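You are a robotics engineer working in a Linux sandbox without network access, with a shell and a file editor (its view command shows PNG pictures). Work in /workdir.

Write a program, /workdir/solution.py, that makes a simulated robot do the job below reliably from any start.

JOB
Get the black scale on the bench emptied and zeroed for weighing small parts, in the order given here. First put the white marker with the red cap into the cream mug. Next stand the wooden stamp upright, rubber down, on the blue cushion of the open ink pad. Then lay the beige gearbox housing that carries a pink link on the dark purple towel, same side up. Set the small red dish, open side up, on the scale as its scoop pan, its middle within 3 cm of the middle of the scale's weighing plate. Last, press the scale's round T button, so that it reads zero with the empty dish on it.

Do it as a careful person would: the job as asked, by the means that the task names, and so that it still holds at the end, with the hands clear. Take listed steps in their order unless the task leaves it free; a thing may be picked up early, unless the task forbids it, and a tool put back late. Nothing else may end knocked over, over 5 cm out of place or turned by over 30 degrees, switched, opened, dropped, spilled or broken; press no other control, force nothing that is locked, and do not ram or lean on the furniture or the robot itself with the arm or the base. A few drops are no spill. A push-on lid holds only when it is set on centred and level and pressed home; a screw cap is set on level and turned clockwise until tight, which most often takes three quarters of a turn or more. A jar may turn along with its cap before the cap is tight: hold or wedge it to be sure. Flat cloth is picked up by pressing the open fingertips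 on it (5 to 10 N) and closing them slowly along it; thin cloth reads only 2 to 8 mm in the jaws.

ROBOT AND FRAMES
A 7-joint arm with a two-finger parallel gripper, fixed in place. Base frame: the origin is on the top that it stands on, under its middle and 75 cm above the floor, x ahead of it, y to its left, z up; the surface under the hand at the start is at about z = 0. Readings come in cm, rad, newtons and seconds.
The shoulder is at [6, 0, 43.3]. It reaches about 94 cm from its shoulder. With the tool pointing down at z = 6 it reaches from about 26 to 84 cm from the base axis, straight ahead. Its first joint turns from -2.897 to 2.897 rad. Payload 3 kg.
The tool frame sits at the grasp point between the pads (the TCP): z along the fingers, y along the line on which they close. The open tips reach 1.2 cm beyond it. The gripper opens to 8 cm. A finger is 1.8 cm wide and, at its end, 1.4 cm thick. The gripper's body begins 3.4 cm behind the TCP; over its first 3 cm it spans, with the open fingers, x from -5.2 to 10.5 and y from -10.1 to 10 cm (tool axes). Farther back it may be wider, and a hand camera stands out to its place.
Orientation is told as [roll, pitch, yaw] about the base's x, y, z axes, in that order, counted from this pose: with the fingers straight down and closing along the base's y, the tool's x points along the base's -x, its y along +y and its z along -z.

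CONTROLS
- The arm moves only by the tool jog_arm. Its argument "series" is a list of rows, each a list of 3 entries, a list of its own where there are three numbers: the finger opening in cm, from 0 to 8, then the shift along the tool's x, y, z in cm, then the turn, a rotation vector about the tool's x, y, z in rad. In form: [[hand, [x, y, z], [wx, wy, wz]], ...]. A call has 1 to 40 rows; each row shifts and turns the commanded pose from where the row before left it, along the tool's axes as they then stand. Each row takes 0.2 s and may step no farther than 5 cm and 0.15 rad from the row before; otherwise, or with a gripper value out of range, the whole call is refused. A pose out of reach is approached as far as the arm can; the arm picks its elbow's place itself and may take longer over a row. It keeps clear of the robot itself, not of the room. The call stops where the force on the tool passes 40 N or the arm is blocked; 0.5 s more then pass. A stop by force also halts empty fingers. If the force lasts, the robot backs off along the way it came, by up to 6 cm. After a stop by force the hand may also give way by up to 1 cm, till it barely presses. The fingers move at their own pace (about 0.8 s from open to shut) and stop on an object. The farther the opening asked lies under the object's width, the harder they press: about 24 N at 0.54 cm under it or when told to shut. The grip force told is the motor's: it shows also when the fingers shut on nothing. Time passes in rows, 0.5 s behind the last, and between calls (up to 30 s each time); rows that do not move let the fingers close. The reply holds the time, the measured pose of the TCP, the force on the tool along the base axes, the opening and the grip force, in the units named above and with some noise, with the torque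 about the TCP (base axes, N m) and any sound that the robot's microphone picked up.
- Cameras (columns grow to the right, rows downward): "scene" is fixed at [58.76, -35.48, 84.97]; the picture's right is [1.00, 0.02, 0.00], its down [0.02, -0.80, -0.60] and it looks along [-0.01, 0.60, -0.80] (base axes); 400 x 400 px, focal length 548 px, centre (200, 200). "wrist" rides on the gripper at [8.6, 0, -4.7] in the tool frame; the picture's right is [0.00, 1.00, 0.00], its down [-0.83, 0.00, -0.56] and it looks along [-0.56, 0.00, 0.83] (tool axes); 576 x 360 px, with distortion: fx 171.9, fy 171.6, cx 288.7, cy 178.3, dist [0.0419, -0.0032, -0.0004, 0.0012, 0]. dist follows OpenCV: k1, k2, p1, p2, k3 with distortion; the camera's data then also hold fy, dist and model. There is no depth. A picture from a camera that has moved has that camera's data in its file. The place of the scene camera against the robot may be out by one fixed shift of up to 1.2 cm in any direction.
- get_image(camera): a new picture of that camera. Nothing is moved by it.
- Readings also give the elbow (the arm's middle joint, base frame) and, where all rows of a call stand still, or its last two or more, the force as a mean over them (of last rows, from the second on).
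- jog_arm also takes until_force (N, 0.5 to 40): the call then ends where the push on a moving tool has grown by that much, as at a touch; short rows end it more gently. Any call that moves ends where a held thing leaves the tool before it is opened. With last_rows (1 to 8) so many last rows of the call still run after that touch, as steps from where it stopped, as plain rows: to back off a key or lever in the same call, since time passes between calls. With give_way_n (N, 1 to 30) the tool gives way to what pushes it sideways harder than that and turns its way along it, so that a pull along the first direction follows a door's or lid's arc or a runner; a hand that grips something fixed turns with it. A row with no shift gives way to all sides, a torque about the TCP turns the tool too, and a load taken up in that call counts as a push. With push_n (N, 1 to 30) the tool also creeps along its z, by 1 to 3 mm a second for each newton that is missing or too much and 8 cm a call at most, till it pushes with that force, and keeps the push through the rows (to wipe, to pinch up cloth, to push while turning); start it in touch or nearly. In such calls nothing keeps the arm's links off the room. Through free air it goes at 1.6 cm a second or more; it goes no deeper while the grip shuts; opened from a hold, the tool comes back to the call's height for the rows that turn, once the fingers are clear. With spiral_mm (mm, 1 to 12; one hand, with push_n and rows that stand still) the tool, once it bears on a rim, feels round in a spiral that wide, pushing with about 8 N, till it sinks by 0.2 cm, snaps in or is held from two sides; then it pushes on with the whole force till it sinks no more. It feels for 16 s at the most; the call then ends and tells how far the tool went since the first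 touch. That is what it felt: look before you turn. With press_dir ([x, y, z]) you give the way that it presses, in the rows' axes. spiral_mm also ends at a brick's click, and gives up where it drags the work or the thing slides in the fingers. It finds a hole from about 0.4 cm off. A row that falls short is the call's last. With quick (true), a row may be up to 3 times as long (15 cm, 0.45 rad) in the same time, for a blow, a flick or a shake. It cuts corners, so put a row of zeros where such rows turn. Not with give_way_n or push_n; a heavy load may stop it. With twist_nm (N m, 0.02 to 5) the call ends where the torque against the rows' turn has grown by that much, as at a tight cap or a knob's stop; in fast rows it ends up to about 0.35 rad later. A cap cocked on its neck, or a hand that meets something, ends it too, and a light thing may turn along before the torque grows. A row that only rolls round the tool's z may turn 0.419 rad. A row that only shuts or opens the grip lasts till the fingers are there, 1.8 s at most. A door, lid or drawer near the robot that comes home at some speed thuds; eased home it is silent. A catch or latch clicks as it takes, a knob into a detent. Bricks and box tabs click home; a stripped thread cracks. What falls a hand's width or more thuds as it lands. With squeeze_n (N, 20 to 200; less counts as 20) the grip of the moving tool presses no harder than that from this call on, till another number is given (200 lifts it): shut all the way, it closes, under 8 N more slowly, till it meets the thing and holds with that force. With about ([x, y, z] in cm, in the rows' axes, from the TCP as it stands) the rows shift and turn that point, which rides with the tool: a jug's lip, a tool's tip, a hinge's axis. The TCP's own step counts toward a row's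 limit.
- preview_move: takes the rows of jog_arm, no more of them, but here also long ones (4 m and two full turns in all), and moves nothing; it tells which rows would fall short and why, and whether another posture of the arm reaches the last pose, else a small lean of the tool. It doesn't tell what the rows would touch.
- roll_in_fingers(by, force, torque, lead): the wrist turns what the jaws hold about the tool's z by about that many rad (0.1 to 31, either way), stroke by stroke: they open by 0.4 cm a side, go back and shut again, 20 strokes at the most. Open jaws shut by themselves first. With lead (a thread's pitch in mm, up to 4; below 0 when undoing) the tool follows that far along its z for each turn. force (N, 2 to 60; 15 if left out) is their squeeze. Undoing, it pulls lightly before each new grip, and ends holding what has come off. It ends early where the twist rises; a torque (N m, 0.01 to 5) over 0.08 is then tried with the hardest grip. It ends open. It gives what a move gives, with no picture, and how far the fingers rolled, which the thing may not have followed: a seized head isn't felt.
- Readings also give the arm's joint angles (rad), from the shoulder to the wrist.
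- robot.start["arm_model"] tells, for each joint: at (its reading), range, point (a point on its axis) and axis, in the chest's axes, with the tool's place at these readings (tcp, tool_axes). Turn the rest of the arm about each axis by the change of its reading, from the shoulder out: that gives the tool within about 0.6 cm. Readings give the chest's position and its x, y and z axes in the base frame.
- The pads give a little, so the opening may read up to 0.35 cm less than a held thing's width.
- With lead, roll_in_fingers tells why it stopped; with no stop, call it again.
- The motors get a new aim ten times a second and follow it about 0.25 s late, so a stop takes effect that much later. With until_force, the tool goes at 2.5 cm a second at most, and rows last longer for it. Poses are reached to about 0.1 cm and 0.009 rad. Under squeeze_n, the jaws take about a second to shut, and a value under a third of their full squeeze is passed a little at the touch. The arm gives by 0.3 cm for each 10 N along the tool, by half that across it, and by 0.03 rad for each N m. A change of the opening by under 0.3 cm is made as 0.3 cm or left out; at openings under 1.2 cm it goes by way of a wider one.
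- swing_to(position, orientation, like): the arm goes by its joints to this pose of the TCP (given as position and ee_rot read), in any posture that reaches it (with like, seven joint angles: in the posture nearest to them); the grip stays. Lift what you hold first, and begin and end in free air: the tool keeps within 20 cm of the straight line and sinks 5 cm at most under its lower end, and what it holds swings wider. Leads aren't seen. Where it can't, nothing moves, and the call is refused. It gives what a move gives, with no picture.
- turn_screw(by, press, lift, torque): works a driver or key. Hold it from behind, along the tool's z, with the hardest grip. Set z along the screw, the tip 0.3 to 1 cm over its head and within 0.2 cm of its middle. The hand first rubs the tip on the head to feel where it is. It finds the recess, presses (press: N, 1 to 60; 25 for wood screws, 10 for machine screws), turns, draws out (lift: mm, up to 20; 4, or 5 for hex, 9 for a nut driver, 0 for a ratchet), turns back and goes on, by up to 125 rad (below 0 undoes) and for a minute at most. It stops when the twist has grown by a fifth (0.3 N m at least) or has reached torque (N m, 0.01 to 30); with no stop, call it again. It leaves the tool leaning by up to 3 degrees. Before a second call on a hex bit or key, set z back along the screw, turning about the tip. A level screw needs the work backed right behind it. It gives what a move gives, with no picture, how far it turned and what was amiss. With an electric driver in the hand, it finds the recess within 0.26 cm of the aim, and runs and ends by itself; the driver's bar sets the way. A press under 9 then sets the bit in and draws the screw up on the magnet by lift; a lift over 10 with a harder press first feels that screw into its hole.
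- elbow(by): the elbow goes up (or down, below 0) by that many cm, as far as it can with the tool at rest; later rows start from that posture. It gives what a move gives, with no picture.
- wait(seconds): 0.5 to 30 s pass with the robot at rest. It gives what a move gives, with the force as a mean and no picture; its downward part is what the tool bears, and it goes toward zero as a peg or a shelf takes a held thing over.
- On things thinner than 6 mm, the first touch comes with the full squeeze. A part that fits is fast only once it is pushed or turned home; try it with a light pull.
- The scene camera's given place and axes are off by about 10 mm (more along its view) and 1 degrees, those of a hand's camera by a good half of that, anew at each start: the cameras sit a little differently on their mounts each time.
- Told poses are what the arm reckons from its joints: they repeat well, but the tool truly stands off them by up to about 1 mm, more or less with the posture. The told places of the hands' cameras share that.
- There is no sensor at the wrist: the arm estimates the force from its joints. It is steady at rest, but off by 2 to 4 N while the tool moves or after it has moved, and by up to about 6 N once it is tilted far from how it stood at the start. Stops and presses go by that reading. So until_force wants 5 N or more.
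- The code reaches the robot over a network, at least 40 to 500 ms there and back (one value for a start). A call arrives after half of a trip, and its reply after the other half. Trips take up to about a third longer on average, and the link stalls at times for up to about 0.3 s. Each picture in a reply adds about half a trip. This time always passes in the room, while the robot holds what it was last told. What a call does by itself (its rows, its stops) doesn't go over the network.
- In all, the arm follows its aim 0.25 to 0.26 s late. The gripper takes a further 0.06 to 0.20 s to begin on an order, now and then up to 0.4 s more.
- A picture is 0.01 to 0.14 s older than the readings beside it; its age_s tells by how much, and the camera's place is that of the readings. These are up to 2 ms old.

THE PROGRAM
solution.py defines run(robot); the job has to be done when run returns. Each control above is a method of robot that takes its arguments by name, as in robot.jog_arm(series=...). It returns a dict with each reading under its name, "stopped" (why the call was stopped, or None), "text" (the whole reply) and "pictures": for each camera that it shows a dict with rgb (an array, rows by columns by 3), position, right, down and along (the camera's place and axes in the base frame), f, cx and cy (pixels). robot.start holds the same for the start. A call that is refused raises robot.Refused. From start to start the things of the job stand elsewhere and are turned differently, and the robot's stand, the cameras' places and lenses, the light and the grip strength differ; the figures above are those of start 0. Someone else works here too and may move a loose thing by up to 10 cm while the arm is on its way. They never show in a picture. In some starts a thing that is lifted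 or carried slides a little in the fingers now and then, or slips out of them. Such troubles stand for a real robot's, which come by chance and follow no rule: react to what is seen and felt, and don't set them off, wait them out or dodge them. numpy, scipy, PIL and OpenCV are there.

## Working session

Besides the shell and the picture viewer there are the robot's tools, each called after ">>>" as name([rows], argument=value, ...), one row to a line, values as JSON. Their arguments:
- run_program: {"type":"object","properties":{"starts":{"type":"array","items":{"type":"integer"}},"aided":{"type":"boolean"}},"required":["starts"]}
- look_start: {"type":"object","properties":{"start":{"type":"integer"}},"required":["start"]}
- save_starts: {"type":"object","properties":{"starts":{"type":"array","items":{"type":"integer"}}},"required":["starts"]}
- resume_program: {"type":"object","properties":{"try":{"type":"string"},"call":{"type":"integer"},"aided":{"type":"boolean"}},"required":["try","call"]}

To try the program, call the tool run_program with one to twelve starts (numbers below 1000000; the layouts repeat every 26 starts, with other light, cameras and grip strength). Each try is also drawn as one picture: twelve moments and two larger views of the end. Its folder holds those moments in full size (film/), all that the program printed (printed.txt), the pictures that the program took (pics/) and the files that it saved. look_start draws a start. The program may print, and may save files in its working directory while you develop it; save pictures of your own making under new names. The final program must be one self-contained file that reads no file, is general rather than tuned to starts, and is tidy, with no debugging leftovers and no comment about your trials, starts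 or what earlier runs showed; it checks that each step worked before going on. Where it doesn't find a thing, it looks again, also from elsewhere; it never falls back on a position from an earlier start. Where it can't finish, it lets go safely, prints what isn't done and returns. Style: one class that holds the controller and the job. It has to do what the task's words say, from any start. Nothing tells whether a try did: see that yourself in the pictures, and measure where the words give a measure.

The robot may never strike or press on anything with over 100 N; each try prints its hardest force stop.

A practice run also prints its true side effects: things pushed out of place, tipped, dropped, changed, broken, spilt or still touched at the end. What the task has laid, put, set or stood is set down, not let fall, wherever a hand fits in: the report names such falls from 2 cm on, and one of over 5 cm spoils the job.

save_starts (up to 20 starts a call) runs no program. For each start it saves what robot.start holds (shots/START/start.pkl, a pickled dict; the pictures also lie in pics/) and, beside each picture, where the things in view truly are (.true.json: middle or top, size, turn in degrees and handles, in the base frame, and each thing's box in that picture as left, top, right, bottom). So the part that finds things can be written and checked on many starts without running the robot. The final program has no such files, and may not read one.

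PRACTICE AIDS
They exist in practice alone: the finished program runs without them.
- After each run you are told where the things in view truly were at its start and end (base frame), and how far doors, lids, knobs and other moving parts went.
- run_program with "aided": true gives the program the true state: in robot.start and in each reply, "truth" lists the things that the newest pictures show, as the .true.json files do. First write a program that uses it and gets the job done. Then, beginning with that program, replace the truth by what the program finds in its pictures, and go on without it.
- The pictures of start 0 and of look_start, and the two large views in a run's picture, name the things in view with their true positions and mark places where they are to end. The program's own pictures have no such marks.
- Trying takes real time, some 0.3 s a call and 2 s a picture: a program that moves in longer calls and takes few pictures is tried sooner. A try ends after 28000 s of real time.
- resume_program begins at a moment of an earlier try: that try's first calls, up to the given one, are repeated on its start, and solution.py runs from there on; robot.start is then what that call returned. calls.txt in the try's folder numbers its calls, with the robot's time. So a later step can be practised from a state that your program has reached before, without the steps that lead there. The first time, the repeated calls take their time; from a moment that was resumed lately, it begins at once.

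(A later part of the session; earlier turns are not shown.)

```bash
cd /workdir && ls && cat runs/014_start121/printed.txt | head -50 && cat runs/014_start121/trace.txt | head -150
```

```text
__pycache__
base.py
build.sh
col.py
collect_tail.py
dev_tail.py
ends.py
inhand.py
inhand2.py
kin.py
mkfault.py
off.py
pics
runs
shots
show.py
solution.py
src
start0
sumry.py
t_fall.py
t_plan.py
t_scene.py
t_scene2.py
t_vis.py
tab.py
tmp
tools_mont.py
vis0.py
Starting anew, since the marker or a thing beside it was moved.
Starting anew, since the marker or a thing beside it was moved.
Starting anew, since the marker or a thing beside it was moved.
Starting anew, since the mug is not where it was.
Starting anew, since the marker can't be brought to its place as it is held.
Starting anew, since the marker slipped out of the fingers.
Starting anew, since there is no way to take the marker.
Starting anew, since there is no way to take the marker.
Starting anew, since there is no way to take the marker.
Starting anew, since there is no way to take the marker.
Stopped, since the marker could not be brought to its place. Not done: marker into the mug, stamp onto the ink pad, housing onto the towel, dish onto the scale, zeroing the scale.
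locate scale
   pic 0 scene #1
   #2 jog t4 n10  [65.97, 24.93, 20.59] F [1.3, -0.1, -0.9] w 7.99 g 0.1 j3 -0.02  
   pic 1 wrist #3
   #4 jog t6 n8  [62.12, 28.6, 23.99] F [0.1, -0.6, 0.5] w 7.99 g 0.0 j3 0.12  
   pic 2 wrist #5
   #6 jog t10 n14  [55.24, 22.65, 17.34] F [-0.4, 0.2, 0.1] w 7.99 g 0.0 j3 -0.13  
   pic 3 wrist #7
   #8 jog t12 n8  [72.78, 18.42, 26.04] F [0.4, 0.3, 0.2] w 7.99 g 0.1 j3 0.46  
   pic 4 wrist #9
   #10 jog t16 n15  [59.63, 22.85, 16.21] F [0.1, 0.2, 0.3] w 7.99 g 0.0 j3 0.07  
   pic 5 wrist #11
   #12 jog t18 n7  [65.18, 29.33, 22.38] F [0.4, -1.6, 0.2] w 7.99 g 0.1 j3 0.69  
   pic 6 wrist #13
calibrate
 <- calibrate True
recognise scale 8
 <- recognise scale True [67.04, 23.71, 0.0]
recognise marker 20
 <- recognise marker True [67.25, 15.41, 2.73]
recognise stamp 20
 <- recognise stamp True [71.03, 26.79, 1.8]
recognise housing 20
 <- recognise housing True [63.01, 25.25, 1.8]
recognise dish 20
 <- recognise False
 <- locate scale None [67.04, 23.71, 0.0]
locate mug
   pic 7 scene #14
   #15 jog t32 n10  [50.72, 2.22, 24.15] F [1.3, 1.1, 0.6] w 7.99 g 0.1 j3 0.81  
   #16 jog t34 n5  [50.74, 2.27, 25.2] F [1.7, -0.2, -0.7] w 7.99 g 0.0 j3 0.83  
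   #17 swi t36 n0  [50.71, 2.26, 25.18] F [1.1, 0.4, 0.4] w 7.99 g 0.1 j3 0.36  
   #18 jog t38 n5  [50.73, 2.24, 24.18] F [1.5, 0.4, 0.1] w 7.99 g 0.1 j3 0.36  
   pic 8 wrist #19
   #20 jog t42 n14  [48.22, 1.62, 24.16] F [1.5, 1.2, -0.1] w 7.99 g 0.0 j3 0.31  
   pic 9 wrist #21
recognise mug 6
 <- recognise mug True [48.97, 2.89, 0.0]
 <- locate mug None [48.97, 2.89, 0.0]
locate pad
   pic 10 scene #22
   #23 jog t45 n9  [67.3, -10.24, 20.71] F [1.0, -0.5, -0.1] w 7.99 g 0.0 j3 0.16  
   pic 11 wrist #24
   #25 jog t49 n14  [65.78, -9.48, 20.94] F [1.7, 0.6, 0.1] w 7.99 g 0.1 j3 -0.10  
   pic 12 wrist #26
recognise pad 6
 <- recognise pad True [66.89, -9.77, 0.0]
 <- locate pad None [66.89, -9.77, 0.0]
locate dish
   pic 13 scene #27
   #28 jog t56 n26  [0.27, 45.64, 20.53] F [2.2, 0.2, 0.0] w 7.99 g 0.1 j3 0.64  
   pic 14 wrist #29
   #30 jog t60 n14  [0.52, 47.04, 20.69] F [1.3, -1.1, 0.3] w 7.99 g 0.0 j3 0.89  
   #31 jog t61 n5  [0.53, 47.07, 25.18] F [0.9, 0.3, 0.0] w 7.99 g 0.1 j3 1.09  
   #32 swi t64 n0  [0.51, 47.05, 25.15] F [1.4, -1.9, -1.1] w 7.99 g 0.1 j3 0.09  
   #33 jog t65 n5  [0.53, 47.08, 20.74] F [1.4, 1.2, 1.6] w 7.99 g 0.1 j3 0.10  
   pic 15 wrist #34
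recognise dish 6
 <- recognise False
   #35 jog t69 n14  [-0.42, 46.01, 20.67] F [1.1, 0.5, -0.9] w 7.99 g 0.1 j3 -0.10  
   pic 16 wrist #36
recognise dish 6
 <- recognise False
   #37 jog t73 n14  [34.9, 20.61, 20.8] F [1.2, 1.7, -0.3] w 7.99 g 0.0 j3 -0.61  
   pic 17 wrist #38
   #39 jog t77 n14  [35.68, 20.67, 20.3] F [1.6, -0.4, 0.0] w 7.99 g 0.0 j3 -0.54  
   pic 18 wrist #40
recognise dish 6
 <- recognise dish True [31.98, 19.31, 0.0]
 <- locate dish None [31.98, 19.31, 0.0]
best_grasp marker
 <- best_grasp (54, 2.5)
pick marker
   #41 jog t84 n12  [62.64, 15.5, 15.41] F [0.7, 1.7, 1.4] w 2.48 g 0.0 j3 -0.26  
   pic 19 wrist #42
still_there marker
 <- still_there marker True [67.23, 15.29, 2.73]
others_moved marker
 <- others_moved False
   #43 jog t86 n8  [62.6, 15.28, 6.98] F [0.7, -0.7, 2.1] w 2.48 g 0.0 j3 -0.22  
   pic 20 wrist #44
still_there marker
 <- still_there marker True [67.31, 15.88, 2.73]
others_moved marker
recognise stamp 13
 <- recognise stamp True [70.15, 25.63, 3.4]
 <- others_moved True
 <- pick RAISED the marker or a thing beside it was moved
locate marker
   #45 jog t89 n5  [62.68, 15.2, 15.46] F [0.8, 0.6, 2.0] w 2.48 g 0.0 j3 -0.27  
   #46 jog t90 n6  [68.36, 15.89, 19.48] F [1.0, 1.6, -0.1] w 2.48 g 0.1 j3 -0.09  
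   pic 21 wrist #47
   #48 jog t94 n14  [62.57, 15.0, 22.19] F [2.6, 1.2, -0.4] w 2.48 g 0.0 j3 -0.38  
   pic 22 wrist #49
recognise marker 6
 <- recognise marker True [67.08, 16.17, 2.73]
 <- locate marker None [67.08, 16.17, 2.73]
best_grasp marker
 <- best_grasp (23, 3.4)
pick marker
   #50 jog t102 n16  [71.66, 16.14, 15.48] F [1.8, 0.4, -0.3] w 3.37 g 0.0 j3 -0.53  
   pic 23 wrist #51
still_there marker
 <- still_there marker True [67.08, 16.09, 2.73]
others_moved marker
 <- others_moved False
   #52 jog t104 n8  [71.72, 16.12, 6.58] F [2.4, 0.3, 0.8] w 3.37 g 0.1 j3 -0.50  
   pic 24 wrist #53
still_there marker
 <- still_there marker True [66.88, 16.1, 2.73]
others_moved marker
recognise stamp 13
 <- recognise stamp True [71.48, 28.29, 1.8]
 <- others_moved True
 <- pick RAISED the marker or a thing beside it was moved
locate marker
   #54 jog t107 n5  [71.8, 16.09, 15.49] F [1.9, -0.9, -0.6] w 3.37 g 0.1 j3 -0.52  
   #55 jog t108 n6  [65.82, 16.09, 19.43] F [1.5, 0.2, -0.2] w 3.37 g 0.2 j3 -0.65  
   pic 25 wrist #56
   #57 jog t112 n14  [62.8, 15.02, 22.18] F [1.3, -0.2, -0.1] w 3.37 g 0.1 j3 -0.44  
   pic 26 wrist #58
recognise marker 6
 <- recognise marker True [67.36, 16.17, 2.73]
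 <- locate marker None [67.36, 16.17, 2.73]
best_grasp marker
 <- best_grasp (54, 2.5)
pick marker
   #59 jog t119 n16  [62.75, 16.12, 15.43] F [0.8, 0.4, 2.1] w 2.48 g 0.1 j3 -0.24  
   pic 27 wrist #60
still_there marker
 <- still_there marker True [67.06, 15.98, 2.73]
others_moved marker
recognise scale 13
 <- recognise scale False [67.04, 23.71, 0.0]
recognise stamp 13
 <- recognise stamp True [70.66, 27.59, 1.8]
 <- others_moved True
 <- pick RAISED the marker or a thing beside it was moved
locate marker
   #61 jog t122 n6  [68.09, 16.03, 19.48] F [1.3, 0.7, 0.4] w 2.48 g 0.1 j3 0.00  
   pic 28 wrist #62
   #63 jog t126 n14  [62.71, 14.94, 22.17] F [1.5, 0.9, 0.5] w 2.48 g 0.2 j3 -0.27  
   pic 29 wrist #64
recognise marker 6
 <- recognise marker True [67.08, 16.1, 2.73]
 <- locate marker None [67.08, 16.1, 2.73]
best_grasp marker
 <- best_grasp (34, 2.5)
pick marker
   #65 jog t131 n14  [63.11, 16.11, 15.38] F [0.5, 1.1, 2.3] w 2.48 g 0.1 j3 -0.05  
```

```bash
cd /workdir && cat src/p1_head.py src/p2_robot.py
```

```text
"""Empty the bench scale, set the red dish on it and zero it.

Lengths are in cm, angles in rad, and poses are 4 x 4 matrices in the base frame.
Each thing is found by fitting the outline of its shape to its colour in the pictures.
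"""
from contextlib import suppress
from itertools import combinations, product
from types import SimpleNamespace

import cv2
import numpy as np
from scipy.optimize import least_squares, minimize
from scipy.spatial.transform import Rotation, Slerp


def pose(position=(0, 0, 0), rotation=(0, 0, 0)):
    """A pose from a position and a rotation vector or matrix."""
    result = np.eye(4)
    rotation = np.asarray(rotation, float)
    result[:3, :3] = cv2.Rodrigues(rotation)[0] if rotation.ndim == 1 else rotation
    result[:3, 3] = position
    return result


def yawed(angle):
    return pose(rotation=(0, 0, angle))


def pitched(angle):
    return pose(rotation=(0, angle, 0))


def apply(frame, points):
    """Points (rows) moved by one pose or by a stack of poses."""
    points = np.asarray(points, float)
    if frame.ndim == 2:
        return points @ frame[:3, :3].T + frame[:3, 3]
    return points @ frame[:, :3, :3].transpose(0, 2, 1) + frame[:, None, :3, 3]


def rotation_vector(frame):
    return Rotation.from_matrix(frame[..., :3, :3]).as_rotvec()


def gap(first, second):
    """The distance and the angle between two poses."""
    step = np.linalg.inv(first) @ second
    return np.linalg.norm(step[:3, 3]), np.linalg.norm(rotation_vector(step))


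def above(frame, height):
    return pose((0, 0, height)) @ frame


def ramp(value, zero, one):
    return np.clip((value - zero) / (one - zero), 0, 1)


def solid(sections, colour=None, at=(0, 0)):
    """A convex part: a stack of circles (z, radius) or rounded rectangles (z, half x, half y, radius)."""
    sections = np.array([s if len(s) == 4 else (s[0], s[1], s[1], s[1]) for s in sections], float)
    angles = (np.arange(20) + 0.5) * np.pi / 10
    ring = np.c_[np.cos(angles), np.sin(angles)]
    points = np.vstack([np.c_[at + np.sign(ring) * (hx - r, hy - r) + r * ring, np.full(20, z)]
                        for z, hx, hy, r in sections])
    low, high = sections[:, 0].min(), sections[:, 0].max()
    hx, hy, radius = sections[:, 1:].max(0)
    return SimpleNamespace(points=points, colour=colour, radius=radius,
                           middle=np.array([*at, (low + high) / 2]), half=np.array([hx, hy, (high - low) / 2]))


def block(x, y, z, colour=None):
    """A box part from its ranges along the three axes."""
    return solid([(level, np.ptp(x) / 2, np.ptp(y) / 2, 0.05) for level in z], colour, (np.mean(x), np.mean(y)))


def skin(part, spacing):
    """Points spread over the sides and the ends of a part."""
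    rings = part.points.reshape(-1, 20, 3)
    middle = np.array([*part.middle[:2], 0])
    cores = [ring * (0, 0, 1) + middle for ring in (rings[0], rings[-1])]
    rings = [cores[0], *rings, cores[1]]
    points = []
    for low, high in zip(rings, rings[1:]):
        for share in np.linspace(0, 1, int(np.linalg.norm(high - low, axis=1).max() / spacing) + 2):
            ring = low + share * (high - low)
            for a, b in zip(ring, np.roll(ring, 1, axis=0)):
                points.append(np.linspace(a, b, int(np.linalg.norm(b - a) / spacing) + 1, endpoint=False))
    points = np.vstack(points)
    points = points[np.argsort(-np.abs(points - part.middle).sum(1))]
    return points[np.unique(np.floor((points - part.middle) / (0.8 * spacing)), axis=0, return_index=True)[1]]


def distance(place, part, points):
    """How far points lie outside the bounding prism of a placed part; below zero inside it."""
    out = np.abs(apply(np.linalg.inv(place), points) - part.middle) - part.half
    corner = out[..., :2] + part.radius
    side = np.linalg.norm(np.maximum(corner, 0), axis=-1) + np.minimum(corner.max(-1), 0) - part.radius
    return np.hypot(np.maximum(side, 0), np.maximum(out[..., 2], 0)) + np.minimum(np.maximum(side, out[..., 2]), 0)


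# The tool with its fingers straight down and closing along the base's y.
DOWN = pose(rotation=np.diag([-1.0, 1.0, -1.0]))
STILL = [[0.0, 0.0, 0.0], [0.0, 0.0, 0.0]]
OUT_OF_REACH = "out of reach"
SHOULDER = np.array([6.0, 0.0])
CAMERA_IN_TOOL = np.array([8.58, 0.0, -4.73])
HAND = [solid([(-3.4, 2.0, 10.1, 0.8), (-5.5, 2.4, 10.4, 0.8), (-10.3, 3.0, 10.2, 1.0)]),
        block((-5.3, -2.6), (-1.6, 1.6), (-8.6, -4.6)),
        block((7.5, 11.2), (-1.7, 1.7), (-8.8, -4.6)),
        block((2.6, 7.6), (-0.7, 0.7), (-10.4, -7.2)),
        solid([(-10.3, 4.6), (-25.0, 5.2)]),
        block((-4.2, 4.2), (-9.5, -3.0), (-15.8, -11.3))]
STAND = block((-22.0, 16.5), (-15.0, 22.5), (0.0, 10.3))

SCALE_TOP, CUSHION_TOP, TOWEL_TOP, MUG_FLOOR, MUG_RIM = 1.8, 1.4, 0.5, 0.8, 9.5
KNOB_HEIGHT, MARKER_HALF = 6.15, 6.75
# Places on the scale, whose x points to the end with the display.
PLATE, DISPLAY, BUTTON = (-1.8, 0.0, SCALE_TOP), (8.6, 0.0, SCALE_TOP), (8.6, 5.5, 2.1)

# For each thing: its parts, the main one first, and its ways of resting on a level top.
SHAPES = {
    "scale": [solid([(0.5, 10.8, 8.3, 2.0), (1.3, 11.0, 8.5, 2.0), (SCALE_TOP, 11.0, 8.5, 2.0)], "black")],
    "marker": [solid([(1.75, 1.0), (6.4, 1.0), (MARKER_HALF, 0.75)], "red"),
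               solid([(-MARKER_HALF, 0.75), (-5.95, 0.88)], "red"),
               solid([(-5.95, 0.9), (1.75, 0.9)], "white")],
    "stamp": [solid([(0.35, 3.1, 1.6, 0.3), (2.0, 3.1, 1.6, 0.3)], "wood"),
              solid([(2.0, 0.8), (3.6, 0.7)], "wood"),
              solid([(3.6, 0.7), (5.6, 1.45), (6.2, 1.53), (6.8, 1.4), (7.4, 0.85), (7.8, 0.1)], "wood"),
              block((-2.9, 2.9), (-1.4, 1.4), (0.0, 0.35))],
    "housing": [solid([(0.0, 5.95, 2.58, 0.6), (2.15, 5.95, 2.58, 0.6)], "beige")],
    "dish": [solid([(0.0, 4.7, 3.2, 0.7), (2.5, 5.0, 3.5, 0.9)], "red")],
    "mug": [solid([(0.0, 3.5), (0.8, 3.8), (MUG_RIM, 3.9)], "cream"),
            block((3.7, 6.6), (-0.6, 0.6), (7.0, 8.2), "cream"),
            block((3.7, 6.6), (-0.6, 0.6), (2.2, 3.4), "cream"),
            block((6.5, 7.6), (-0.6, 0.6), (3.2, 7.4), "cream")],
    "pad": [solid([(CUSHION_TOP - 0.05, 4.8, 2.9, 0.2), (CUSHION_TOP, 4.8, 2.9, 0.2)], "blue"),
            block((-5.5, 5.5), (-3.6, 3.6), (0.0, 1.6))],
    "towel": [solid([(0.0, 11.5), (TOWEL_TOP, 11.5)], "purple")],
    "stowed marker": [solid([(MUG_RIM, 5.5), (14.0, 5.5)])],
}
RESTS = {name: [pose()] for name in SHAPES} | {
    "marker": [pose((0, 0, 0.93), (0, np.pi / 2, 0))],
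    "stamp": [pose(), pose((0, 3.5, 1.6), (np.pi / 2, 0, 0)), pose((-3.0, 0, 3.6), (0, 1.91, 0))],
}
# The mark that tells a thing's ends apart, and the thing from its like: colour, middle, half size and least share.
MARKS = {"scale": ("green", DISPLAY, (1.0, 2.8), 0.25), "housing": ("pink", (2.5, 0.0, 2.2), (2.5, 3.0), 0.02)}
TARGETS = {"marker": "mug", "stamp": "pad", "housing": "towel", "dish": "scale"}

GOOD_FIT, FAIR_FIT = 0.62, 0.4
# Plain patches of colour have look-alikes, so these things must fit better to be taken for found.
SURE_FITS = {"pad": 0.8, "dish": 0.7}
# How high the empty hand and each carried thing pass over the bench. The top-heavy stamp is kept low.
HAND_FLOOR = 14.0
LOAD_FLOORS = {"marker": 5.5, "stamp": 3.0, "housing": 5.5, "dish": 4.0}
TRIES = 10
ZOOM = 2


class ScaleJob:
    """The controller and the job."""

    def __init__(self, robot):
        self.robot = robot
        self.state = robot.start
        self.arm = {key: np.array(value, float) for key, value in robot.start["arm_model"].items()}
        self.chest = pose(robot.start["chest position"], np.array(robot.start["chest axes"]).T)
        self.opening = 8.0
        self.things = {}
        self.sightings = {}
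        self.held = None
        self.in_hand = None
        self.load_bias = pose()
        self.grasp = None
        self.picked_at = None
        self.setbacks = {}
        self.handled = set()
        self.first_scene = None
        self.calibrated = False
        self.camera_offset, self.camera_mount = pose(), pose()
        self.bench_greys = {"wrist": [], "scene": []}
        self.hand_points = np.vstack([skin(part, 1.3) for part in HAND])

    # ------------------------------------------------------------------ the arm

    @property
    def tool(self):
        return pose(self.state["position"], Rotation.from_euler("xyz", self.state["ee_rot"]).as_matrix()) @ DOWN

    @property
    def joints(self):
        return np.array(self.state["joint angles"], float)

    @staticmethod
    def fingers(opening):
        """The convex parts of both fingers."""
        parts = []
        for side in (-1, 1):
            inner = side * opening / 2
            tip, neck, root = (block((-half, half), (inner, inner + side * thickness), span) for half, thickness, span
                               in ((0.95, 1.42, (-0.5, 1.2)), (1.0, 1.42, (-2.0, -0.5)), (1.05, 2.65, (-3.6, -2.0))))
            neck.points[:20, 1] += side * 1.2
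            parts += [tip, neck, root]
        return parts

    def forward(self, joints):
        """For rows of joint angles: the tool's poses, the joints' axes and a point on each axis."""
        frame = np.tile(self.chest, (len(joints), 1, 1))
        axes, points = [], []
        for axis, point, angles in zip(self.arm["axis"], self.arm["point"], (joints - self.arm["at"]).T):
            axis = axis / np.linalg.norm(axis)
            axes.append(frame[:, :3, :3] @ axis)
            points.append(frame[:, :3, :3] @ point + frame[:, :3, 3])
            step = np.tile(np.eye(4), (len(joints), 1, 1))
            step[:, :3, :3] = Rotation.from_rotvec(np.outer(angles, axis)).as_matrix()
            step[:, :3, 3] = point - step[:, :3, :3] @ point
            frame = frame @ step
        return frame @ pose(self.arm["tcp"], self.arm["tool_axes"].T), np.stack(axes, 1), np.stack(points, 1)

    @staticmethod
    def heading(tools):
        """The azimuth of tool poses about the shoulder, and the wrist's spin against it."""
        upright = tools @ DOWN
        azimuth = np.arctan2(tools[..., 1, 3] - SHOULDER[1], tools[..., 0, 3] - SHOULDER[0])
        yaw = np.arctan2(upright[..., 1, 0] - upright[..., 0, 1], upright[..., 0, 0] + upright[..., 1, 1])
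        return azimuth, (yaw - azimuth + 0.75 * np.pi) % (2 * np.pi) - 0.75 * np.pi

    def to_polar(self, tool):
        """A tool pose as azimuth, radius and height about the shoulder, the wrist's spin and two leans."""
        azimuth, spin = self.heading(tool)
        lean = rotation_vector(yawed(-azimuth) @ tool @ DOWN @ yawed(-spin))[:2]
        return np.array([azimuth, np.linalg.norm(tool[:2, 3] - SHOULDER), tool[2, 3], spin, *lean])

    @staticmethod
    def from_polar(azimuth, radius, height, spin, *lean):
        return pose((*SHOULDER, height), (0, 0, azimuth)) @ pose((radius, 0, 0), (*lean, 0)) @ yawed(spin) @ DOWN

    def solve(self, tools):
        """Joint angles, elbow up, for some tool poses, and their margin to the joints' ends (-1 out of reach)."""
        low, high = self.arm["range"].T
        azimuth, spin = self.heading(tools)
        joints = np.tile([0, 0.6, 0, 1.8, 0, 0.6, 0], (len(tools), 1))
        joints[:, 0], joints[:, 6] = azimuth, -spin
        for turn in range(45):
            frames, axes, points = self.forward(joints)
            error = np.hstack([(tools - frames)[:, :3, 3] / 30, rotation_vector(tools @ np.linalg.inv(frames))])
            rates = np.concatenate([np.cross(axes, frames[:, None, :3, 3] - points) / 30, axes], 2)
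            pull = joints * (0, 0, -0.2 * (turn < 25), 0, 0, 0, 0)
            rest = error[..., None] - rates.transpose(0, 2, 1) @ pull[..., None]
            step = (rates @ np.linalg.solve(rates.transpose(0, 2, 1) @ rates + 2e-3 * np.eye(6), rest))[..., 0] + pull
            joints = np.clip(joints + step / np.maximum(1, np.abs(step).max(1, keepdims=True) / 0.3), low, high)
        margin = np.minimum(joints - low, high - joints).min(1)
        return joints, np.where(np.linalg.norm(error, axis=1) < 0.002, margin, -1.0)

    # ------------------------------------------------------------------ keeping clear

    @property
    def floor(self):
        return LOAD_FLOORS.get(self.held, HAND_FLOOR)

    def obstacles(self, *but):
        known = [(place, part) for name, place in self.things.items() if name not in but for part in SHAPES[name]]
        return [(pose(), STAND), *known]

    def finger_points(self, opening):
        return np.vstack([part.points[np.arange(40) % 5 == 2] for part in self.fingers(opening)])

    def headroom(self, tools, floor):
        """How far each tool pose must rise for the hand and its load to pass over a floor and the known things."""
        points = [self.hand_points, self.finger_points(self.grasp.width if self.held else self.opening)]
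        if self.held:
            points += [apply(self.in_hand, skin(part, 1.3)) for part in SHAPES[self.held]]
        points = apply(tools, np.vstack(points))
        rise = floor - points[..., 2].min(1)
        for place, part in self.obstacles(self.held):
            level = points * (1, 1, 0) + apply(place, part.middle) * (0, 0, 1)
            lack = apply(place, part.points)[:, 2].max() + 1.5 - points[..., 2]
            rise = np.maximum(rise, np.where(distance(place, part, level) < 2.0, lack, 0).max(1))
        return np.maximum(rise, 0)

    def raised(self, tool, floor=0.0):
        return above(tool, self.headroom(tool[None], floor)[0])

    def strain(self, tools):
        """The cost of tool poses for their lean and their nearness to the arm's limits; endless out of reach."""
        cost = np.where(tools[:, 2, 2] < -0.35, 2.0 * (1 + tools[:, 2, 2]), np.inf)
        cost += ramp(np.linalg.norm(tools[:, :2, 3] - SHOULDER, axis=1), 33, 22) ** 2
        for stretch, beyond in ((0.0, np.inf), (0.006, 1.0)):
            left = np.flatnonzero(np.isfinite(cost))
            if len(left):
                trials = tools[left]
                trials[:, :2, 3] += stretch * (trials[:, :2, 3] - SHOULDER)
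                margin = self.solve(trials)[1]
                cost[left] += np.where(margin < 0.04, beyond, ramp(margin, 0.35, 0.04) ** 2)
        return cost

    def crowding(self, tools, opening, name):
        """The cost of tool poses at a thing for their nearness to all else; endless if the hand would touch."""
        cost = ramp(apply(tools, self.hand_points)[..., 2].min(1), 9.0, 3.0) ** 2
        tips = np.vstack([skin(part, 0.6) for part in self.fingers(opening)])
        for points, least, ample, weight in ((tips, 0.1, 0.9, 1.5), (self.hand_points, 0.5, 3.0, 3.0)):
            points = apply(tools, points)
            gaps = np.array([points[..., 2].min(1)] + [distance(*part, points).min(1) for part in self.obstacles(name)])
            cost += np.where(gaps < least, np.inf, weight * ramp(gaps, ample, least) ** 2).sum(0)
        return cost

    # ------------------------------------------------------------------ moving

    def jog(self, rows, **options):
        """Run rows; tells why they were stopped, if they were. Raises if the load has left the hand."""
        self.state = self.robot.jog_arm(series=[[self.opening, *row] for row in rows], **options)
        shut = self.held and self.state["gripper_width"] < 0.5 * self.grasp.width - 0.2
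        if shut or self.held and "left the tool" in str(self.state["stopped"]):
            name, self.held = self.held, None
            self.things[name] = self.tool @ self.in_hand
            self.sightings.pop(name, None)
            raise RuntimeError(f"the {name} slipped out of the fingers")
        return self.state["stopped"]

    def grip(self, opening):
        self.opening = opening
        self.jog([STILL] * 3)

    def move(self, path, pace=None, **options):
        """Go through some tool poses by at most pace cm a row, easing in and out; tells why it ended early."""
        pace = pace or (2.5 if self.held else 4.5)
        path = np.array([self.tool, *path])
        sizes = [max(np.array(gap(a, b)) / (pace, min(0.14, 0.04 * pace))) + 1e-6 for a, b in zip(path, path[1:])]
        marks = np.cumsum([0, *sizes])
        for ends in np.lib.stride_tricks.sliding_window_view(np.linspace(0, marks[-1], int(marks[-1] / 35) + 2), 2):
            steps = np.r_[0, 0.3, 0.7, np.ones(max(0, int(np.ptp(ends)) - 1)), 0.7, 0.3]
            times = np.minimum(ends[0] + np.ptp(ends) * np.cumsum(steps) / steps.sum(), marks[-1])
            turns = Slerp(marks, Rotation.from_matrix(path[:, :3, :3]))(times).as_matrix()
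            places = np.transpose([np.interp(times, marks, path[:, axis, 3]) for axis in range(3)])
            frames = [self.tool, *(pose(*pair) for pair in zip(places[1:], turns[1:]))]
            changes = [np.linalg.inv(a) @ b for a, b in zip(frames, frames[1:])]
            rows = [[change[:3, 3].tolist(), rotation_vector(change).tolist()] for change in changes]
            if self.jog(rows + [STILL], **options):
                return self.state["stopped"]
            if np.any(np.array(gap(self.tool, frames[-1])) > (1.5, 0.08)):
                return OUT_OF_REACH
        return None

    def route(self, goal):
        """Tool poses that lead round the shoulder to a goal, high enough to clear everything."""
        start, end = self.to_polar(self.tool), self.to_polar(goal)
        count = int((np.abs(end - start) * (max(start[1], end[1]), 1, 1, 12, 12, 12)).sum() / 2.5) + 2
        path = np.array([self.from_polar(*polar) for polar in np.linspace(start, end, count)])
        heights = np.pad(path[:, 2, 3] + self.headroom(path, self.floor), 1, "edge")
        heights = np.max([heights[:-2], heights[1:-1], heights[2:]], 0)
        path[:, 2, 3] = np.minimum(np.maximum.accumulate(heights), np.maximum.accumulate(heights[::-1])[::-1])
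        return path

    def travel(self, goal, exact=True):
        """Rise clear of everything and go to a tool pose, by way of an easy posture if the arm's reach demands it."""
        azimuth, _, height, spin = self.to_polar(goal)[:4]
        for stop in (goal, self.raised(self.from_polar(azimuth, 58.0, height, spin, 0, 0), HAND_FLOOR), goal):
            path = self.route(stop)
            if path[0, 2, 3] > self.tool[2, 3] + 1.0:
                self.move(path[:1])
            hindrance = self.move([*path, stop])
            if hindrance not in (None, OUT_OF_REACH):
                raise RuntimeError(f"the arm was held up on its way ({hindrance})")
            self.untwist()
            if stop is goal and (hindrance is None or not exact and gap(self.tool, goal)[0] < 8):
                return
        if exact:
            raise RuntimeError("a pose was out of the arm's reach")

    def untwist(self):
        """Bring the elbow back over the arm's plane if it has wandered off, when there is room to do so."""
        if abs(self.joints[2]) < 0.7 or self.held or self.headroom(self.tool[None], HAND_FLOOR - 1)[0] > 0:
            return
        tool = self.tool
        high = self.raised(tool, HAND_FLOOR + 10)
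        (joints,), (margin,) = self.solve(high[None])
        if margin > 0 and not self.move([high]):
            with suppress(self.robot.Refused):
                self.state = self.robot.swing_to(position=self.state["position"], orientation=self.state["ee_rot"],
                                                 like=joints.tolist())
            self.move([tool])

    def settle(self, goal):
        """Take up the last millimetres to a tool pose close by."""
        for _ in range(3):
            if np.all(np.array(gap(self.tool, goal)) < (0.12, 0.012)):
                return
            self.move([goal], 1.0)
        if np.any(np.array(gap(self.tool, goal)) > (0.35, 0.04)):
            raise RuntimeError("the arm fell short of its pose")

    def lower(self, goal, force=6.0):
        """Go down to a tool pose, slowly at the end, and stop at a touch; tells the height that is left."""
        for height, pace in ((1.2, 0.5), (0.0, 0.15)):
            if self.tool[2, 3] > goal[2, 3] + height and self.move([above(goal, height)], pace, until_force=force):
                break
        return self.tool[2, 3] - goal[2, 3]
```

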